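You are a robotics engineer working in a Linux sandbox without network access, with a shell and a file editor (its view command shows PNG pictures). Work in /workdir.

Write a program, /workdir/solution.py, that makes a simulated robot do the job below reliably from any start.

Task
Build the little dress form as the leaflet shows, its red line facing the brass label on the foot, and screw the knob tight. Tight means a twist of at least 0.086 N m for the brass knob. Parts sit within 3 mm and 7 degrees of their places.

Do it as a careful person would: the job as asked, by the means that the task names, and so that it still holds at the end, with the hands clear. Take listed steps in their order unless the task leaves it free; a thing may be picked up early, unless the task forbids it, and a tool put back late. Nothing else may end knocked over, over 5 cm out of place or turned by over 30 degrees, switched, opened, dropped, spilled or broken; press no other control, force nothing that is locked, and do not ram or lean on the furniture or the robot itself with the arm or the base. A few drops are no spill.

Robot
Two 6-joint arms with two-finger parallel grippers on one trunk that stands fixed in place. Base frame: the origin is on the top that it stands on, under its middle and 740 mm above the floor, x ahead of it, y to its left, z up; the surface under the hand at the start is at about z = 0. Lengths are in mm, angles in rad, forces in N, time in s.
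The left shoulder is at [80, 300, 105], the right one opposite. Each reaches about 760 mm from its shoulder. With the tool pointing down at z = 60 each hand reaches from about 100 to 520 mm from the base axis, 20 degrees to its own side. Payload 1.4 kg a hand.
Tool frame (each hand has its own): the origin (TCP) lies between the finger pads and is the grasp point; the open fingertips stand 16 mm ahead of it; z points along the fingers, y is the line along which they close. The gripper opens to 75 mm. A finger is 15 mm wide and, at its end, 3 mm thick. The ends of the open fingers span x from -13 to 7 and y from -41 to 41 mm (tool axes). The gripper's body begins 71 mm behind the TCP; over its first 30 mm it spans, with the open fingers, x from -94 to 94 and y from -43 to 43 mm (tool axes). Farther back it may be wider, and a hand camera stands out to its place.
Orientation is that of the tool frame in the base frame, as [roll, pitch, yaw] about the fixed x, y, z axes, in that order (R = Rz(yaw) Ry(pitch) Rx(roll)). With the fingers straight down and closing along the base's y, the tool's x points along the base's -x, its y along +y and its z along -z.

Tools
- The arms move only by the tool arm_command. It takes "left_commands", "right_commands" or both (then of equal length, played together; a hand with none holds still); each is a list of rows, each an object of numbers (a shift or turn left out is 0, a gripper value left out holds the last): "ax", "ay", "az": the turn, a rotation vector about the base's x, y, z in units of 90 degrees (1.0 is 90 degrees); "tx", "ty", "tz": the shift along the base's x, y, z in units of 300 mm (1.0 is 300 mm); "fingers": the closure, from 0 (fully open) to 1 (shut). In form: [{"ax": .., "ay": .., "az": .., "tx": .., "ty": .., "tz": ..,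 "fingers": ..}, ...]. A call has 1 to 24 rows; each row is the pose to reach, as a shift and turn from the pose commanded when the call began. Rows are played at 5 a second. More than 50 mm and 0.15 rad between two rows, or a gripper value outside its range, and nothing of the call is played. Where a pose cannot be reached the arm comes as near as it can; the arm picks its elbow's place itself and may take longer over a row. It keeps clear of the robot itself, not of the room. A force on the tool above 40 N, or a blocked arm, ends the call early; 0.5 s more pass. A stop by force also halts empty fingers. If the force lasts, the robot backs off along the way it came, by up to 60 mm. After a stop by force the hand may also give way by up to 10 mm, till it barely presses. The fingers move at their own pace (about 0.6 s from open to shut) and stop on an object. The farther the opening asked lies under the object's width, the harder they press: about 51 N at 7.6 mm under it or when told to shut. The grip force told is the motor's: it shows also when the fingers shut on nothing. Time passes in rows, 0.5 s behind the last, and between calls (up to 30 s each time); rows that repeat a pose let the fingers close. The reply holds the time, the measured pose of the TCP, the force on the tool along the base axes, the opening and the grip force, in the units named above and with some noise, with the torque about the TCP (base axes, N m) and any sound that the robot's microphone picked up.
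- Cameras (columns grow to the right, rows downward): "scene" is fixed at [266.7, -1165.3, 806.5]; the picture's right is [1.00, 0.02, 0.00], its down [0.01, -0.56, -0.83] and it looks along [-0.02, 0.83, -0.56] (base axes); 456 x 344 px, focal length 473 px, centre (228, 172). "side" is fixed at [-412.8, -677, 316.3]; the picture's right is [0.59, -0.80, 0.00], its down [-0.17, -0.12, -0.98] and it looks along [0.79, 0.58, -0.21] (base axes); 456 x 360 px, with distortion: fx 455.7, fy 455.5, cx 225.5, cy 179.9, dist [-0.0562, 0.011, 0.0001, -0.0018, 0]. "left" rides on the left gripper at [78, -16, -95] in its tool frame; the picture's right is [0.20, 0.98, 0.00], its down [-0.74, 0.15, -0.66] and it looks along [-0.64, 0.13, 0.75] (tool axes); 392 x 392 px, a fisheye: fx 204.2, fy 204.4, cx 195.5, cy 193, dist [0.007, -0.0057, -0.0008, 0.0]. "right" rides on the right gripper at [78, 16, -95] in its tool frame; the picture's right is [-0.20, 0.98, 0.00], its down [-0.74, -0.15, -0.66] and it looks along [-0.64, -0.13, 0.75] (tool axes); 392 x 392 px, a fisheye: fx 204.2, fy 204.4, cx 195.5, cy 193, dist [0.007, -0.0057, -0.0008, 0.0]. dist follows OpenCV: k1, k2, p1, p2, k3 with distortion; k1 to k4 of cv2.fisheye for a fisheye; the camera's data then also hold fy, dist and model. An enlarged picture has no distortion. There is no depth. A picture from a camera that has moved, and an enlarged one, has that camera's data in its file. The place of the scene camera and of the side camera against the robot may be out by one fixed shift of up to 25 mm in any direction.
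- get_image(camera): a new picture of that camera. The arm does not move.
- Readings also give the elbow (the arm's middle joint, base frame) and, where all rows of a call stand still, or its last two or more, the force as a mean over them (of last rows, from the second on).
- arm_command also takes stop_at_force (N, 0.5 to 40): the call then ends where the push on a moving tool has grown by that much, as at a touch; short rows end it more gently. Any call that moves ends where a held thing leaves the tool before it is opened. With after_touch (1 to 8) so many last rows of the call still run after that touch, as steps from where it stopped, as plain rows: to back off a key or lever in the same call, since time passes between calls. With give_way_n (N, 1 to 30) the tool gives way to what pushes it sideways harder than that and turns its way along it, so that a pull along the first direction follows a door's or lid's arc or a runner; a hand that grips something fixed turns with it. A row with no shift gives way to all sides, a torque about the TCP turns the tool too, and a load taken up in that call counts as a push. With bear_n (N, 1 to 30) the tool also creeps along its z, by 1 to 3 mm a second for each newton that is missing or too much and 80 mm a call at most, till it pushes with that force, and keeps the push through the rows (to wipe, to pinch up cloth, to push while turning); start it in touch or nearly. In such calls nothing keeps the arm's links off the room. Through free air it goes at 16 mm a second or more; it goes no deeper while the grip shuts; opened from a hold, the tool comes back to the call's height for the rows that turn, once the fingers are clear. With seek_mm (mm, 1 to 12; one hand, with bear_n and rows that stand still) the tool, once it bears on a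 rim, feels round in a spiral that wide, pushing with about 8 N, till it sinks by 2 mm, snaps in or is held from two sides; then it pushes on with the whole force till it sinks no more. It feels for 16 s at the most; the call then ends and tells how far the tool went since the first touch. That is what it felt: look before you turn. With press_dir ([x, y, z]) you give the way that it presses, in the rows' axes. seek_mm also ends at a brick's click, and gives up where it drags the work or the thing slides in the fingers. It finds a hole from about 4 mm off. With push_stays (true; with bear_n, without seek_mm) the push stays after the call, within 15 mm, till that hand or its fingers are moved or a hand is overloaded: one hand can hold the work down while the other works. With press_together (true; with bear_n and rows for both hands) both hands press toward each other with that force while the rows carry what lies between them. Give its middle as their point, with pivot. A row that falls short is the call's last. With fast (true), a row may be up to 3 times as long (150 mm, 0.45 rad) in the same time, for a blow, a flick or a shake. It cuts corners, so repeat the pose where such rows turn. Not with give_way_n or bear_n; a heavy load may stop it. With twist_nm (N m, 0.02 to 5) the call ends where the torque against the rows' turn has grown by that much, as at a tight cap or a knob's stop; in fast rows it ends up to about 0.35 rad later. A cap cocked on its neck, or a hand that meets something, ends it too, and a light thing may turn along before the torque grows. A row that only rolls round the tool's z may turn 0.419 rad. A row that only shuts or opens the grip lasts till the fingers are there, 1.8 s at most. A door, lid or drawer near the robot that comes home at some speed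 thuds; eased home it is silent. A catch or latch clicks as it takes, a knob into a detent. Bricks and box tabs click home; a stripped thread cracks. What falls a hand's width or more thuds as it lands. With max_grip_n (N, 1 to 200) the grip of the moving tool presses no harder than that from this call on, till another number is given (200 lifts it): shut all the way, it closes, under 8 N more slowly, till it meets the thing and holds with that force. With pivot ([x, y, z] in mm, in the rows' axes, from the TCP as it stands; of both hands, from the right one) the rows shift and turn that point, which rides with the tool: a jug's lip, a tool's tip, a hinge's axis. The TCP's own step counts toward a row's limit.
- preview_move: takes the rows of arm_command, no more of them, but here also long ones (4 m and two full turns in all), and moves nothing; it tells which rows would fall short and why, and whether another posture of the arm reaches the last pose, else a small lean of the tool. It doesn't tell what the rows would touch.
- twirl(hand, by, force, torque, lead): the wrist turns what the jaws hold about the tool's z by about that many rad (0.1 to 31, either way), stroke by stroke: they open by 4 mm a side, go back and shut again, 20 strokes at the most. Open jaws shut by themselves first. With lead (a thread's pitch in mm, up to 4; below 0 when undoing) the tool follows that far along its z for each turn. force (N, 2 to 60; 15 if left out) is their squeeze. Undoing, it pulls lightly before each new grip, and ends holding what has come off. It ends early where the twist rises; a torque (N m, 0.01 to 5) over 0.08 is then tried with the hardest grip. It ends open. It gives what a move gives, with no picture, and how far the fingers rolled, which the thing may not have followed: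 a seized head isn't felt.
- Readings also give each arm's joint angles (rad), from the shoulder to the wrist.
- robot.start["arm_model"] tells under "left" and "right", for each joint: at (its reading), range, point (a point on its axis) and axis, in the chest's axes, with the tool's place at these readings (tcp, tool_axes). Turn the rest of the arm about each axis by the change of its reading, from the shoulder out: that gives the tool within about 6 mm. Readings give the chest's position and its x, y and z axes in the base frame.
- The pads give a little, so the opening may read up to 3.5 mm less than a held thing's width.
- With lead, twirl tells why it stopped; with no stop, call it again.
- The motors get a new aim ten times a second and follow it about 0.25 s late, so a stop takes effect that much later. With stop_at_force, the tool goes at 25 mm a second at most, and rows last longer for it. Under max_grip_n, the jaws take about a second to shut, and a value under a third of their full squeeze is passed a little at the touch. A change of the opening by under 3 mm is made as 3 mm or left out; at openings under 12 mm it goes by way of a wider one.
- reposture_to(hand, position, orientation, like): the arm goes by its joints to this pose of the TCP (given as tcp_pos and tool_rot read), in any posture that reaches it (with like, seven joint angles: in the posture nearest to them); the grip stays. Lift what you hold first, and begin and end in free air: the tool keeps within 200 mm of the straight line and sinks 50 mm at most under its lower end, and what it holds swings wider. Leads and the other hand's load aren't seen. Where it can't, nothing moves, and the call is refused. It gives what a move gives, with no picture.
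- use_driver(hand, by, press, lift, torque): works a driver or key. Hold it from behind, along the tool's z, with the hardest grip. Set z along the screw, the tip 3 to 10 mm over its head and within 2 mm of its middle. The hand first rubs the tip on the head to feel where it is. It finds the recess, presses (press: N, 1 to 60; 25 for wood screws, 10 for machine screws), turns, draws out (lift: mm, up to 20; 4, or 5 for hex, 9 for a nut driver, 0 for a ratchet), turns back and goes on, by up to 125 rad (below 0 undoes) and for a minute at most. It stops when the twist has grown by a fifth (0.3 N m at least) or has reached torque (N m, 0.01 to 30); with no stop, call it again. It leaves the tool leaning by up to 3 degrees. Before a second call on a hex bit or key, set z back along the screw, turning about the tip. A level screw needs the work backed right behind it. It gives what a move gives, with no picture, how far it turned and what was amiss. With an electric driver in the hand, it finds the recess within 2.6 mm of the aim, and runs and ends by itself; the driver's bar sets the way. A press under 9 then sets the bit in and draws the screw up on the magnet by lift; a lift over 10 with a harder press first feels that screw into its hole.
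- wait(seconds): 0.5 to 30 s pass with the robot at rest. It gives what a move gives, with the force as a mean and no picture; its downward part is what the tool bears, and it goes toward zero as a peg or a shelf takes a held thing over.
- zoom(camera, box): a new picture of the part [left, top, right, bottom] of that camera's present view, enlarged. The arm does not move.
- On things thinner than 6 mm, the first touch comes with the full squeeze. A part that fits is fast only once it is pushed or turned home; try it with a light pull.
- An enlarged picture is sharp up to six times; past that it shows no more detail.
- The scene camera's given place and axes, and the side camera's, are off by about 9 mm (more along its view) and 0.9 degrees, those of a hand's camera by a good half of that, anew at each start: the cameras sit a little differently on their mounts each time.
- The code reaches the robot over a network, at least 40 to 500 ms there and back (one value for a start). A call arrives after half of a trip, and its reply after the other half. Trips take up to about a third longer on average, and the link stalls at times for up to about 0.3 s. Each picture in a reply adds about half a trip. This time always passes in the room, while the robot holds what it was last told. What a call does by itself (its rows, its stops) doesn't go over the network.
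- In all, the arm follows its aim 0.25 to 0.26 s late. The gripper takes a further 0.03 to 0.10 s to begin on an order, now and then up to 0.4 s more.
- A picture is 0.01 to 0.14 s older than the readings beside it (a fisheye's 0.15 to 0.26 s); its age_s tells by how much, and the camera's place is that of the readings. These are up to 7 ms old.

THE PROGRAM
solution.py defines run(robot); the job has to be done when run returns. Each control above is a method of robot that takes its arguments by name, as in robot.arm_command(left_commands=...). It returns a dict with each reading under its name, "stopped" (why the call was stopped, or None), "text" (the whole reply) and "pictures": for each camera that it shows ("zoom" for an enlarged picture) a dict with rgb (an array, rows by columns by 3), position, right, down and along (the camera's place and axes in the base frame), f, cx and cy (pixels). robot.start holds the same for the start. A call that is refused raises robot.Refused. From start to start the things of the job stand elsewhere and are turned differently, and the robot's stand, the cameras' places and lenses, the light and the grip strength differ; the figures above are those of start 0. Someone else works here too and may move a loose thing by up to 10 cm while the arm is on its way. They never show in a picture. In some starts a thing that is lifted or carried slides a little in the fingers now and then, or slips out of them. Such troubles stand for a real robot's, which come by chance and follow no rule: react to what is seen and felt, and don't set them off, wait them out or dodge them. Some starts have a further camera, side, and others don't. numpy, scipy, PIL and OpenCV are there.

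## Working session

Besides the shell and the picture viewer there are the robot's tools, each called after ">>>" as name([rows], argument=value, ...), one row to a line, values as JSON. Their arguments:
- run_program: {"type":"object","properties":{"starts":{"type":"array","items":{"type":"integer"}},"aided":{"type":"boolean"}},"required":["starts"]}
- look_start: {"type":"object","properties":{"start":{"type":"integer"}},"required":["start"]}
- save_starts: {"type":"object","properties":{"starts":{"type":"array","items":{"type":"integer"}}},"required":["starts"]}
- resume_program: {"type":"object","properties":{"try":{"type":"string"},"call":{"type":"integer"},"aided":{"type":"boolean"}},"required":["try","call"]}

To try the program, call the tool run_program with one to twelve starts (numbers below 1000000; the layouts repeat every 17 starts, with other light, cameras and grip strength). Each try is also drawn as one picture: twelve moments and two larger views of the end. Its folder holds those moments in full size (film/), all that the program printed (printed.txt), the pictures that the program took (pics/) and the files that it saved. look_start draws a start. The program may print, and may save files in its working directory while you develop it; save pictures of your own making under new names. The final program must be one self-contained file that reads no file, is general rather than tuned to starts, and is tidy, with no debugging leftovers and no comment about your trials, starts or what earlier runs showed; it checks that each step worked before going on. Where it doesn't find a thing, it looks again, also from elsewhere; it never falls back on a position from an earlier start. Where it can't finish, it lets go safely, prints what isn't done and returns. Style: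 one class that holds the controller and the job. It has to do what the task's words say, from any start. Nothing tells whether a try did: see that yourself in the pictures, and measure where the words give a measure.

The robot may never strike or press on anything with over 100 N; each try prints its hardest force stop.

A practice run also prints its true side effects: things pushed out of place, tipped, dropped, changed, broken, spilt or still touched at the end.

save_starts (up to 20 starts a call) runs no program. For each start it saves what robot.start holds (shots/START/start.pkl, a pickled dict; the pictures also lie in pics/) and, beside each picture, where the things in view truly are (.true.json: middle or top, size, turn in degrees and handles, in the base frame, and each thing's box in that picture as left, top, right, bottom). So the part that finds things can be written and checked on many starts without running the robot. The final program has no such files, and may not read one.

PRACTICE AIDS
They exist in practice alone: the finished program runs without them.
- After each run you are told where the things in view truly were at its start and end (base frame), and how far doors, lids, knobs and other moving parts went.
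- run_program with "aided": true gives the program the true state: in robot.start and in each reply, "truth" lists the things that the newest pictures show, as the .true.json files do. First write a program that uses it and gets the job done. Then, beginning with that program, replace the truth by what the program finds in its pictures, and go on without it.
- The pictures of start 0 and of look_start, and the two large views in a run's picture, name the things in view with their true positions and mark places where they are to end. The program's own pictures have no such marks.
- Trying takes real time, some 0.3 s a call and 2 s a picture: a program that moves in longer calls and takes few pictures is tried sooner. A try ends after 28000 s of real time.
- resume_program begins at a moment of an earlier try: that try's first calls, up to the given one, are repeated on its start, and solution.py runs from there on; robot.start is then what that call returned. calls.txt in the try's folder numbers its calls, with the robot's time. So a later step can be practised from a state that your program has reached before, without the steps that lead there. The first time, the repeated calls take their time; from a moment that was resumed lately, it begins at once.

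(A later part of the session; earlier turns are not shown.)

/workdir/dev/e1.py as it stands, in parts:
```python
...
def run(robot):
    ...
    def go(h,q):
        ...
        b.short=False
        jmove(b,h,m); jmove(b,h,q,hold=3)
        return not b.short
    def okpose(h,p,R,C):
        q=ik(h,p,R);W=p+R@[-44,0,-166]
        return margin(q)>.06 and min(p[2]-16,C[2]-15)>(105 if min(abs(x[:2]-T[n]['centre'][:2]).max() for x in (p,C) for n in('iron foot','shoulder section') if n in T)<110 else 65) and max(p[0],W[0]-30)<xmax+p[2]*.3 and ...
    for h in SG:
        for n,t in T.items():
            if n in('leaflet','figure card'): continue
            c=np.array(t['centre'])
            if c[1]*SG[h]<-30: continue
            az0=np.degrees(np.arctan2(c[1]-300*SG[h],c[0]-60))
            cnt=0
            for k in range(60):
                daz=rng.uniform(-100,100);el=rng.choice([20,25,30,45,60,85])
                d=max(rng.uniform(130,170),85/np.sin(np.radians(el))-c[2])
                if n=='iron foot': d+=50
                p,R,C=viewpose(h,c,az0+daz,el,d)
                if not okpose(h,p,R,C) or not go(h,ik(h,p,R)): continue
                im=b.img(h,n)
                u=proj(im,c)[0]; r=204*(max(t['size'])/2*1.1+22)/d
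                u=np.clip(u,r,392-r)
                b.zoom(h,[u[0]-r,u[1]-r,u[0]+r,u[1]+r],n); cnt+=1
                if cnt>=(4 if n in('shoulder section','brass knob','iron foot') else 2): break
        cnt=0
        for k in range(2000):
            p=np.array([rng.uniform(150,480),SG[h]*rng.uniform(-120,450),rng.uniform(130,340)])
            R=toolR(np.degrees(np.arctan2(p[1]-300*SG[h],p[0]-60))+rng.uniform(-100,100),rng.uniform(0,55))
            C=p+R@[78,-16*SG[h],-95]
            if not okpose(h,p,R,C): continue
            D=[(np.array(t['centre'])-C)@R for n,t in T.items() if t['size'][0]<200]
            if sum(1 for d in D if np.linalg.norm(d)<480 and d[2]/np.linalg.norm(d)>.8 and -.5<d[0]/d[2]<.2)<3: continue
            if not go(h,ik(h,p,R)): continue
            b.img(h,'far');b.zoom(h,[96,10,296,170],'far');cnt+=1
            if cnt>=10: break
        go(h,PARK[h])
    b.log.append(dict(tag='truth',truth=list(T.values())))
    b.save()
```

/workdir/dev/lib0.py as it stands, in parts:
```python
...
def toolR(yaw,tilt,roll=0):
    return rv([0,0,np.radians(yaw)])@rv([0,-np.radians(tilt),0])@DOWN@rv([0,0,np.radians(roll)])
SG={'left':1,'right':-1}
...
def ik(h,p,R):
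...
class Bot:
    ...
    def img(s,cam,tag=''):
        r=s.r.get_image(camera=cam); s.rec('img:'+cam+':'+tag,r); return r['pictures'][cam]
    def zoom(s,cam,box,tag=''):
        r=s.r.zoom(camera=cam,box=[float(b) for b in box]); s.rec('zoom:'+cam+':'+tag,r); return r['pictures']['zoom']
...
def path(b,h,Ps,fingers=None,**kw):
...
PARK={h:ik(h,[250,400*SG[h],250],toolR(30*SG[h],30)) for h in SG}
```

>>> run_program(starts=[1,2,4,9,11,15], aided=true)

```text
start 1: the program ran to its end; ended at 259 s after 184 calls; force stops 0; side effects: none; picture: runs/007_start1/film.png
truly, at the start (base frame, mm): iron foot middle [261.0, 35.0, 42.0], turned -140.0 degrees; felt ring middle [528.0, 95.0, 9.0], turned -1.0 degrees; turned sleeve middle [250.0, 184.0, 18.0], turned -48.0 degrees; oval plate middle [228.0, -146.0, 11.0], turned -134.0 degrees; seat section middle [381.0, 430.0, 18.0], turned -6.0 degrees; hip section middle [471.0, -51.0, 19.0], turned 40.0 degrees; waist section middle [434.0, 177.0, 18.0], turned -107.0 degrees; midriff section middle [152.0, -297.0, 18.0], turned 78.0 degrees; bust section middle [328.0, 192.0, 20.0], turned 77.0 degrees; shoulder section middle [419.0, 68.0, 36.0], turned 152.0 degrees; neck section middle [242.0, 334.0, 9.0], turned 20.0 degrees; neck disc middle [392.0, 361.0, 5.0], turned -14.0 degrees; brass knob middle [381.0, -77.0, 11.0], turned 53.0 degrees; leaflet middle [633.0, 379.0, 133.0], turned -85.0 degrees; figure card middle [649.0, -138.0, 120.0], turned -99.0 degrees
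truly, at the end (base frame, mm): iron foot middle [261.0, 35.0, 42.0], turned -140.0 degrees; felt ring middle [528.0, 95.0, 9.0], turned -1.0 degrees; turned sleeve middle [250.0, 184.0, 18.0], turned -48.0 degrees; oval plate middle [228.0, -146.0, 11.0], turned -134.0 degrees; seat section middle [329.0, 407.0, 18.0], turned -8.0 degrees; hip section middle [471.0, -51.0, 19.0], turned 40.0 degrees; waist section middle [434.0, 177.0, 18.0], turned -107.0 degrees; midriff section middle [152.0, -297.0, 18.0], turned 78.0 degrees; bust section middle [328.0, 192.0, 20.0], turned 77.0 degrees; shoulder section middle [419.0, 68.0, 36.0], turned 152.0 degrees; neck section middle [242.0, 334.0, 9.0], turned 20.0 degrees; neck disc middle [392.0, 361.0, 5.0], turned -14.0 degrees; brass knob middle [381.0, -77.0, 11.0], turned 53.0 degrees; leaflet middle [633.0, 379.0, 133.0], turned -85.0 degrees

start 2: the program ran to its end; ended at 229 s after 200 calls; force stops 0; side effects: none; picture: runs/007_start2/film.png
truly, at the start (base frame, mm): iron foot middle [324.0, 233.0, 42.0], turned -167.0 degrees; felt ring middle [382.0, 5.0, 9.0], turned 169.0 degrees; turned sleeve middle [426.0, 113.0, 18.0], turned 175.0 degrees; oval plate middle [180.0, -22.0, 11.0], turned -76.0 degrees; seat section middle [360.0, 421.0, 18.0], turned -158.0 degrees; hip section middle [422.0, -152.0, 19.0], turned -18.0 degrees; waist section middle [462.0, 279.0, 18.0], turned -83.0 degrees; midriff section middle [270.0, -158.0, 18.0], turned -13.0 degrees; bust section middle [237.0, 367.0, 20.0], turned -4.0 degrees; shoulder section middle [256.0, -251.0, 36.0], turned -14.0 degrees; neck section middle [211.0, 87.0, 9.0], turned -103.0 degrees; neck disc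 middle [198.0, 214.0, 5.0], turned 35.0 degrees; brass knob middle [481.0, 144.0, 11.0], turned -117.0 degrees; figure card middle [595.0, -188.0, 120.0], turned -93.0 degrees; leaflet middle [643.0, 451.0, 133.0], turned -92.0 degrees
truly, at the end (base frame, mm): iron foot middle [324.0, 233.0, 42.0], turned -167.0 degrees; felt ring middle [382.0, 5.0, 9.0], turned 169.0 degrees; turned sleeve middle [426.0, 113.0, 18.0], turned 175.0 degrees; oval plate middle [180.0, -22.0, 11.0], turned -76.0 degrees; seat section middle [360.0, 421.0, 18.0], turned -158.0 degrees; hip section middle [422.0, -152.0, 19.0], turned -18.0 degrees; waist section middle [462.0, 279.0, 18.0], turned -83.0 degrees; midriff section middle [270.0, -158.0, 18.0], turned -13.0 degrees; bust section middle [237.0, 367.0, 20.0], turned -4.0 degrees; shoulder section middle [256.0, -251.0, 36.0], turned -14.0 degrees; neck section middle [211.0, 87.0, 9.0], turned -103.0 degrees; neck disc middle [198.0, 214.0, 5.0], turned 35.0 degrees; brass knob middle [481.0, 144.0, 11.0], turned -117.0 degrees; leaflet middle [643.0, 451.0, 133.0], turned -92.0 degrees; figure card middle [595.0, -188.0, 120.0], turned -93.0 degrees

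start 4: the program ran to its end; ended at 189 s after 164 calls; force stops 0; side effects: none; picture: runs/007_start4/film.png
truly, at the start (base frame, mm): iron foot middle [407.0, 90.0, 42.0], turned 19.0 degrees; felt ring middle [147.0, 117.0, 9.0], turned -154.0 degrees; turned sleeve middle [151.0, 285.0, 18.0], turned 150.0 degrees; oval plate middle [277.0, -310.0, 11.0], turned -59.0 degrees; seat section middle [306.0, 466.0, 18.0], turned -7.0 degrees; hip section middle [422.0, -250.0, 19.0], turned 178.0 degrees; waist section middle [314.0, 335.0, 18.0], turned 41.0 degrees; midriff section middle [267.0, -198.0, 18.0], turned 110.0 degrees; bust section middle [255.0, 191.0, 20.0], turned -88.0 degrees; shoulder section middle [281.0, -68.0, 36.0], turned -16.0 degrees; neck section middle [236.0, 18.0, 9.0], turned 104.0 degrees; neck disc middle [121.0, 450.0, 5.0], turned 112.0 degrees; brass knob middle [181.0, -111.0, 11.0], turned -153.0 degrees; leaflet middle [613.0, 392.0, 133.0], turned -88.0 degrees; figure card middle [625.0, -128.0, 120.0], turned -90.0 degrees
truly, at the end (base frame, mm): iron foot middle [407.0, 90.0, 42.0], turned 19.0 degrees; felt ring middle [147.0, 117.0, 9.0], turned -154.0 degrees; turned sleeve middle [151.0, 285.0, 18.0], turned 150.0 degrees; oval plate middle [277.0, -310.0, 11.0], turned -59.0 degrees; seat section middle [306.0, 466.0, 18.0], turned -7.0 degrees; hip section middle [422.0, -250.0, 19.0], turned 178.0 degrees; waist section middle [314.0, 335.0, 18.0], turned 41.0 degrees; midriff section middle [267.0, -198.0, 18.0], turned 110.0 degrees; bust section middle [255.0, 191.0, 20.0], turned -88.0 degrees; shoulder section middle [281.0, -68.0, 36.0], turned -16.0 degrees; neck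 section middle [236.0, 18.0, 9.0], turned 104.0 degrees; neck disc middle [121.0, 450.0, 5.0], turned 112.0 degrees; brass knob middle [181.0, -111.0, 11.0], turned -153.0 degrees; leaflet middle [613.0, 392.0, 133.0], turned -88.0 degrees

start 9: the program ran to its end; ended at 189 s after 176 calls; force stops 0; side effects: none; picture: runs/007_start9/film.png
truly, at the start (base frame, mm): iron foot middle [318.0, -103.0, 42.0], turned 5.0 degrees; felt ring middle [149.0, -372.0, 9.0], turned -1.0 degrees; turned sleeve middle [430.0, -61.0, 18.0], turned 61.0 degrees; oval plate middle [453.0, -164.0, 11.0], turned -78.0 degrees; seat section middle [344.0, 318.0, 18.0], turned 79.0 degrees; hip section middle [502.0, -285.0, 19.0], turned 102.0 degrees; waist section middle [342.0, 209.0, 18.0], turned 164.0 degrees; midriff section middle [420.0, -469.0, 18.0], turned 27.0 degrees; bust section middle [119.0, 146.0, 20.0], turned 149.0 degrees; shoulder section middle [379.0, -303.0, 36.0], turned -97.0 degrees; neck section middle [161.0, -55.0, 9.0], turned 106.0 degrees; neck disc middle [330.0, 34.0, 5.0], turned 172.0 degrees; brass knob middle [393.0, 107.0, 11.0], turned -86.0 degrees; leaflet middle [653.0, 226.0, 133.0], turned -90.0 degrees; figure card middle [658.0, -186.0, 120.0], turned -86.0 degrees
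truly, at the end (base frame, mm): iron foot middle [318.0, -103.0, 42.0], turned 5.0 degrees; felt ring middle [149.0, -372.0, 9.0], turned -1.0 degrees; turned sleeve middle [430.0, -61.0, 18.0], turned 61.0 degrees; oval plate middle [453.0, -164.0, 11.0], turned -78.0 degrees; seat section middle [344.0, 318.0, 18.0], turned 79.0 degrees; hip section middle [502.0, -285.0, 19.0], turned 102.0 degrees; waist section middle [342.0, 209.0, 18.0], turned 164.0 degrees; midriff section middle [420.0, -469.0, 18.0], turned 27.0 degrees; bust section middle [32.0, 132.0, 20.0], turned 157.0 degrees; shoulder section middle [379.0, -303.0, 36.0], turned -97.0 degrees; neck section middle [161.0, -55.0, 9.0], turned 106.0 degrees; neck disc middle [330.0, 34.0, 5.0], turned 172.0 degrees; brass knob middle [393.0, 107.0, 11.0], turned -86.0 degrees

start 11: the program ran to its end; ended at 211 s after 212 calls; force stops 0; side effects: none; picture: runs/007_start11/film.png
truly, at the start (base frame, mm): iron foot middle [325.0, -13.0, 42.0], turned -88.0 degrees; felt ring middle [316.0, -376.0, 9.0], turned 156.0 degrees; turned sleeve middle [148.0, 212.0, 18.0], turned 122.0 degrees; oval plate middle [409.0, -238.0, 11.0], turned 86.0 degrees; seat section middle [267.0, 452.0, 18.0], turned 150.0 degrees; hip section middle [307.0, -169.0, 19.0], turned -179.0 degrees; waist section middle [186.0, 117.0, 18.0], turned 145.0 degrees; midriff section middle [519.0, -9.0, 18.0], turned -143.0 degrees; bust section middle [424.0, 309.0, 20.0], turned -79.0 degrees; shoulder section middle [182.0, -77.0, 36.0], turned 91.0 degrees; neck section middle [339.0, 255.0, 9.0], turned 159.0 degrees; neck disc middle [382.0, 82.0, 5.0], turned -5.0 degrees; brass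 knob middle [430.0, 150.0, 11.0], turned -17.0 degrees; figure card middle [550.0, -241.0, 120.0], turned -90.0 degrees; leaflet middle [579.0, 297.0, 133.0], turned -88.0 degrees
truly, at the end (base frame, mm): iron foot middle [325.0, -13.0, 42.0], turned -88.0 degrees; felt ring middle [316.0, -376.0, 9.0], turned 156.0 degrees; turned sleeve middle [148.0, 212.0, 18.0], turned 122.0 degrees; oval plate middle [409.0, -238.0, 11.0], turned 86.0 degrees; seat section middle [267.0, 452.0, 18.0], turned 150.0 degrees; hip section middle [307.0, -169.0, 19.0], turned -179.0 degrees; waist section middle [186.0, 117.0, 18.0], turned 145.0 degrees; midriff section middle [519.0, -9.0, 18.0], turned -143.0 degrees; bust section middle [424.0, 309.0, 20.0], turned -79.0 degrees; shoulder section middle [182.0, -77.0, 36.0], turned 91.0 degrees; neck section middle [339.0, 255.0, 9.0], turned 159.0 degrees; neck disc middle [382.0, 82.0, 5.0], turned -5.0 degrees; brass knob middle [430.0, 150.0, 11.0], turned -17.0 degrees; leaflet middle [579.0, 297.0, 133.0], turned -88.0 degrees; figure card middle [550.0, -241.0, 120.0], turned -90.0 degrees

start 15: the program ran to its end; ended at 312 s after 212 calls; force stops 0; side effects: none; picture: runs/007_start15/film.png
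truly, at the start (base frame, mm): iron foot middle [274.0, 119.0, 42.0], turned -2.0 degrees; felt ring middle [117.0, 68.0, 9.0], turned 39.0 degrees; turned sleeve middle [452.0, 278.0, 18.0], turned 31.0 degrees; oval plate middle [446.0, -287.0, 11.0], turned -118.0 degrees; seat section middle [336.0, 309.0, 18.0], turned -57.0 degrees; hip section middle [301.0, -14.0, 19.0], turned -163.0 degrees; waist section middle [424.0, -26.0, 18.0], turned -179.0 degrees; midriff section middle [229.0, -156.0, 18.0], turned 15.0 degrees; bust section middle [408.0, 437.0, 20.0], turned -94.0 degrees; shoulder section middle [217.0, -359.0, 36.0], turned 6.0 degrees; neck section middle [205.0, 13.0, 9.0], turned 135.0 degrees; neck disc middle [439.0, 129.0, 5.0], turned -165.0 degrees; brass knob middle [329.0, -89.0, 11.0], turned -165.0 degrees; leaflet middle [605.0, 363.0, 133.0], turned -90.0 degrees; figure card middle [611.0, -60.0, 120.0], turned -86.0 degrees
truly, at the end (base frame, mm): iron foot middle [274.0, 119.0, 42.0], turned -2.0 degrees; felt ring middle [117.0, 68.0, 9.0], turned 39.0 degrees; turned sleeve middle [452.0, 278.0, 18.0], turned 31.0 degrees; oval plate middle [446.0, -287.0, 11.0], turned -118.0 degrees; seat section middle [410.0, 332.0, 18.0], turned -59.0 degrees; hip section middle [301.0, -14.0, 19.0], turned -163.0 degrees; waist section middle [424.0, -26.0, 18.0], turned -179.0 degrees; midriff section middle [229.0, -156.0, 18.0], turned 15.0 degrees; bust section middle [408.0, 437.0, 20.0], turned -94.0 degrees; shoulder section middle [217.0, -359.0, 36.0], turned 6.0 degrees; neck section middle [205.0, 13.0, 9.0], turned 135.0 degrees; neck disc middle [439.0, 129.0, 5.0], turned -165.0 degrees; brass knob middle [329.0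, -89.0, 11.0], turned -165.0 degrees; leaflet middle [605.0, 363.0, 133.0], turned -90.0 degrees
```

```bash
cd /workdir && cat > util.py <<'E'
import pickle,numpy as np,cv2,sys,glob
def sheet(ims,cols,out,s=1):
    h=max(i.shape[0] for i in ims);w=max(i.shape[1] for i in ims)
    M=np.zeros((h*((len(ims)+cols-1)//cols),w*cols,3),np.uint8)
    for k,i in enumerate(ims): M[k//cols*h:k//cols*h+i.shape[0],k%cols*w:k%cols*w+i.shape[1]]=i
    cv2.imwrite(out,cv2.resize(M[...,::-1],None,fx=s,fy=s,interpolation=cv2.INTER_AREA if s<1 else cv2.INTER_CUBIC))
E
cat > k2.py <<'E'
from util import *
Z=[]
for f in sorted(glob.glob('runs/007*/log.pkl')):
    Z+=[d for d in pickle.load(open(f,'rb')) if d['tag'].startswith('zoom')]
def pick(n): return [d['pictures']['zoom']['rgb'][::-1,::-1] for d in Z if n in d['tag']]
sheet(pick('shoulder')[::2][:10]+pick('knob')[::3][:5]+pick('foot')[::5][:5],5,'v/a.png',.9)
E
python3 k2.py
```

```text
(no output)
```

View /workdir/v/a.png

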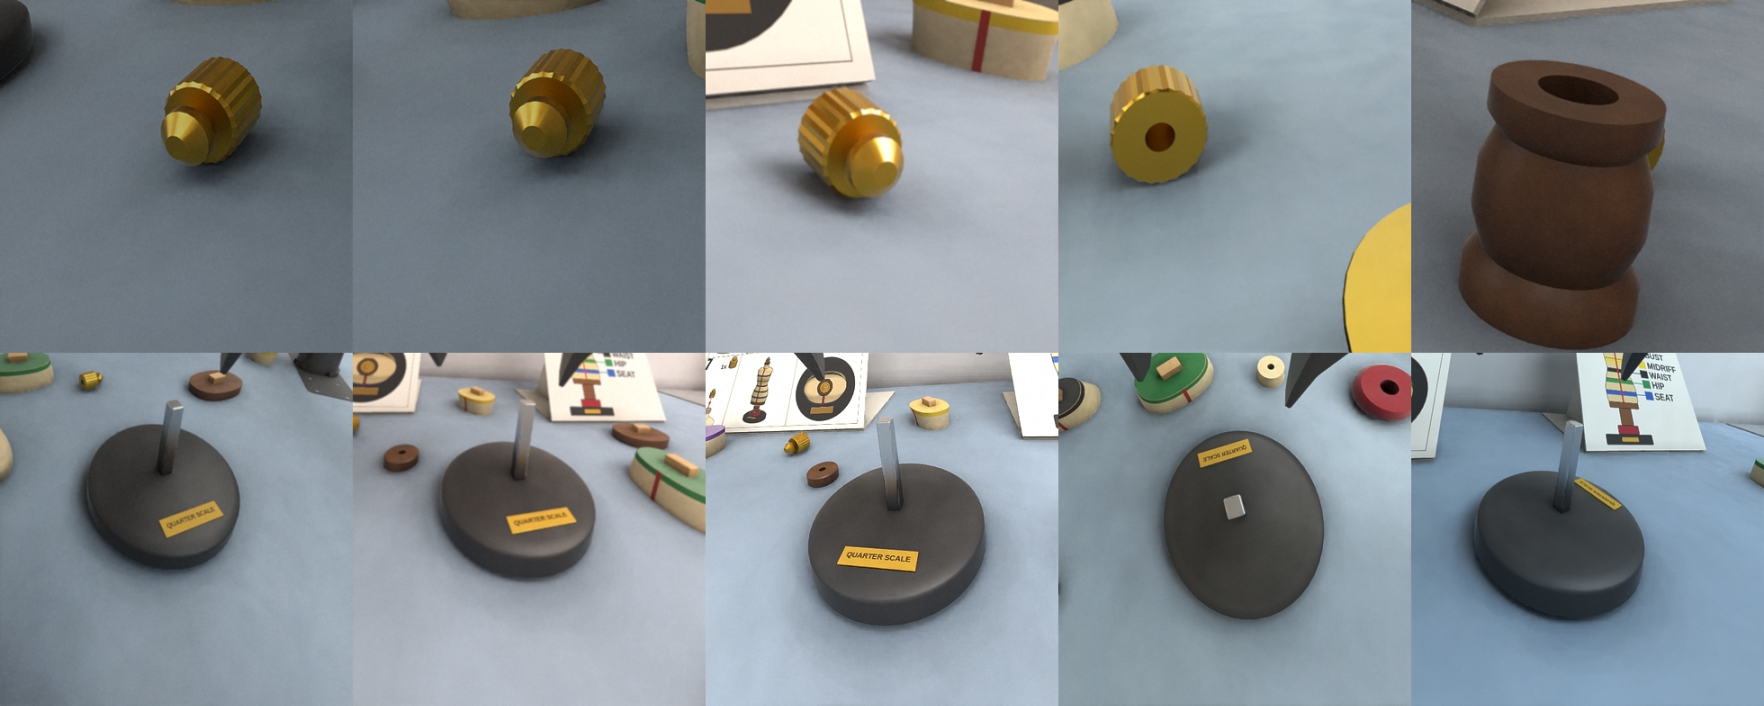

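```bash
cd /workdir && python3 - <<'E'
s=open('dev/e1.py').read()
s=s.replace("if n in('leaflet','figure card'): continue\n            c=np","if n not in('shoulder section','brass knob'): continue\n            c=np")
s=s.replace("if n=='iron foot': d+=50","if n=='shoulder section': d+=rng.uniform(10,80)")
s=s.replace("for k in range(60)","for k in range(300)").replace("(4 if n in","(7 if n in").replace("cnt>=10","cnt>=4")
s=s.replace("        go(h,PARK[h])\n","""        go(h,PARK[h])
        go(h,ik(h,[330,SG[h]*330,140],toolR(0,0)))
        for f in (0,.3,.6,.85):
            path(b,h,[b.cmd[h]]*3,f);b.img(h,'fing');b.zoom(h,[110,120,290,300],'fing')
        path(b,h,[b.cmd[h]]*3,0);go(h,PARK[h])
""")
open('dev/e2.py','w').write(s)
E
cat dev/lib0.py dev/e2.py > solution.py
```

```text
(no output)
```

>>> run_program(starts=[14,8,13], aided=true)

```text
start 14: the program ran to its end; ended at 153 s after 130 calls; force stops 0; side effects: none; picture: runs/008_start14/film.png
truly, at the start (base frame, mm): iron foot middle [392.0, 109.0, 42.0], turned 81.0 degrees; felt ring middle [175.0, 79.0, 9.0], turned -136.0 degrees; turned sleeve middle [479.0, -9.0, 18.0], turned -49.0 degrees; oval plate middle [259.0, -217.0, 11.0], turned -134.0 degrees; seat section middle [387.0, 436.0, 18.0], turned 118.0 degrees; hip section middle [403.0, -275.0, 19.0], turned -78.0 degrees; waist section middle [204.0, 191.0, 18.0], turned 70.0 degrees; midriff section middle [464.0, -88.0, 18.0], turned 176.0 degrees; bust section middle [268.0, 364.0, 20.0], turned -109.0 degrees; shoulder section middle [294.0, -47.0, 36.0], turned -25.0 degrees; neck section middle [424.0, 230.0, 9.0], turned 68.0 degrees; neck disc middle [410.0, 319.0, 5.0], turned -122.0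 degrees; brass knob middle [523.0, 221.0, 11.0], turned -39.0 degrees; leaflet middle [571.0, 523.0, 133.0], turned -89.0 degrees; figure card middle [634.0, -91.0, 120.0], turned -91.0 degrees
truly, at the end (base frame, mm): iron foot middle [392.0, 109.0, 42.0], turned 81.0 degrees; felt ring middle [175.0, 79.0, 9.0], turned -136.0 degrees; turned sleeve middle [479.0, -9.0, 18.0], turned -49.0 degrees; oval plate middle [259.0, -217.0, 11.0], turned -134.0 degrees; seat section middle [387.0, 436.0, 18.0], turned 118.0 degrees; hip section middle [403.0, -275.0, 19.0], turned -78.0 degrees; waist section middle [204.0, 191.0, 18.0], turned 70.0 degrees; midriff section middle [464.0, -88.0, 18.0], turned 176.0 degrees; bust section middle [268.0, 364.0, 20.0], turned -109.0 degrees; shoulder section middle [294.0, -47.0, 36.0], turned -25.0 degrees; neck section middle [424.0, 230.0, 9.0], turned 68.0 degrees; neck disc middle [410.0, 319.0, 5.0], turned -122.0 degrees; brass knob middle [523.0, 221.0, 11.0], turned -39.0 degrees; leaflet middle [571.0, 523.0, 133.0], turned -89.0 degrees

start 8: the program ran to its end; ended at 162 s after 110 calls; force stops 0; side effects: none; picture: runs/008_start8/film.png
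truly, at the start (base frame, mm): iron foot middle [401.0, 4.0, 42.0], turned -15.0 degrees; felt ring middle [181.0, 41.0, 9.0], turned 29.0 degrees; turned sleeve middle [143.0, 381.0, 18.0], turned 102.0 degrees; oval plate middle [293.0, -266.0, 11.0], turned 88.0 degrees; seat section middle [447.0, 481.0, 18.0], turned -51.0 degrees; hip section middle [445.0, -144.0, 19.0], turned -36.0 degrees; waist section middle [472.0, 236.0, 18.0], turned -173.0 degrees; midriff section middle [205.0, -212.0, 18.0], turned -100.0 degrees; bust section middle [575.0, 90.0, 20.0], turned -172.0 degrees; shoulder section middle [236.0, 183.0, 36.0], turned -178.0 degrees; neck section middle [342.0, 401.0, 9.0], turned -161.0 degrees; neck disc middle [252.0, 468.0, 5.0], turned -81.0 degrees; brass knob middle [317.0, 193.0, 11.0], turned 154.0 degrees; leaflet middle [644.0, 445.0, 133.0], turned -92.0 degrees; figure card middle [662.0, -143.0, 120.0], turned -93.0 degrees
truly, at the end (base frame, mm): iron foot middle [401.0, 4.0, 42.0], turned -15.0 degrees; felt ring middle [181.0, 41.0, 9.0], turned 29.0 degrees; turned sleeve middle [143.0, 381.0, 18.0], turned 102.0 degrees; oval plate middle [293.0, -266.0, 11.0], turned 88.0 degrees; seat section middle [447.0, 481.0, 18.0], turned -51.0 degrees; hip section middle [445.0, -144.0, 19.0], turned -36.0 degrees; waist section middle [472.0, 236.0, 18.0], turned -173.0 degrees; midriff section middle [205.0, -212.0, 18.0], turned -100.0 degrees; bust section middle [575.0, 90.0, 20.0], turned -172.0 degrees; shoulder section middle [236.0, 183.0, 36.0], turned -178.0 degrees; neck section middle [342.0, 401.0, 9.0], turned -161.0 degrees; neck disc middle [252.0, 468.0, 5.0], turned -81.0 degrees; brass knob middle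 [317.0, 193.0, 11.0], turned 154.0 degrees; leaflet middle [644.0, 445.0, 133.0], turned -92.0 degrees

start 13: the program ran to its end; ended at 164 s after 130 calls; force stops 0; side effects: none; picture: runs/008_start13/film.png
truly, at the start (base frame, mm): iron foot middle [298.0, 233.0, 42.0], turned -90.0 degrees; felt ring middle [233.0, 15.0, 9.0], turned -71.0 degrees; turned sleeve middle [459.0, 181.0, 18.0], turned 88.0 degrees; oval plate middle [402.0, 84.0, 11.0], turned 103.0 degrees; seat section middle [361.0, 446.0, 18.0], turned -113.0 degrees; hip section middle [132.0, 43.0, 19.0], turned 32.0 degrees; waist section middle [483.0, 303.0, 18.0], turned 51.0 degrees; midriff section middle [260.0, -226.0, 18.0], turned -131.0 degrees; bust section middle [482.0, 444.0, 20.0], turned -92.0 degrees; shoulder section middle [487.0, -88.0, 36.0], turned 2.0 degrees; neck section middle [309.0, 338.0, 9.0], turned 100.0 degrees; neck disc middle [198.0, 313.0, 5.0], turned 162.0 degrees; brass knob middle [510.0, 85.0, 11.0], turned 115.0 degrees; leaflet middle [659.0, 420.0, 133.0], turned -90.0 degrees; figure card middle [668.0, -142.0, 120.0], turned -93.0 degrees
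truly, at the end (base frame, mm): iron foot middle [298.0, 233.0, 42.0], turned -90.0 degrees; felt ring middle [233.0, 15.0, 9.0], turned -71.0 degrees; turned sleeve middle [459.0, 181.0, 18.0], turned 88.0 degrees; oval plate middle [402.0, 84.0, 11.0], turned 103.0 degrees; seat section middle [361.0, 446.0, 18.0], turned -113.0 degrees; hip section middle [132.0, 43.0, 19.0], turned 32.0 degrees; waist section middle [483.0, 303.0, 18.0], turned 51.0 degrees; midriff section middle [260.0, -226.0, 18.0], turned -131.0 degrees; bust section middle [482.0, 444.0, 20.0], turned -92.0 degrees; shoulder section middle [487.0, -88.0, 36.0], turned 2.0 degrees; neck section middle [309.0, 338.0, 9.0], turned 100.0 degrees; neck disc middle [198.0, 313.0, 5.0], turned 162.0 degrees; brass knob middle [510.0, 85.0, 11.0], turned 115.0 degrees; leaflet middle [659.0, 420.0, 133.0], turned -90.0 degrees
```

```bash
cd /workdir && cat > k2.py <<'E'
from util import *
Z=[]
for f in sorted(glob.glob('runs/008*/log.pkl')):
    Z+=[d for d in pickle.load(open(f,'rb')) if d['tag'].startswith('zoom')]
def pick(n): return [d['pictures']['zoom']['rgb'][::-1,::-1] for d in Z if n in d['tag']]
sheet(pick('shoulder')[::2][:10]+pick('fing')[:5],5,'v/a.png',.9)
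E
python3 k2.py
```

```text
(no output)
```

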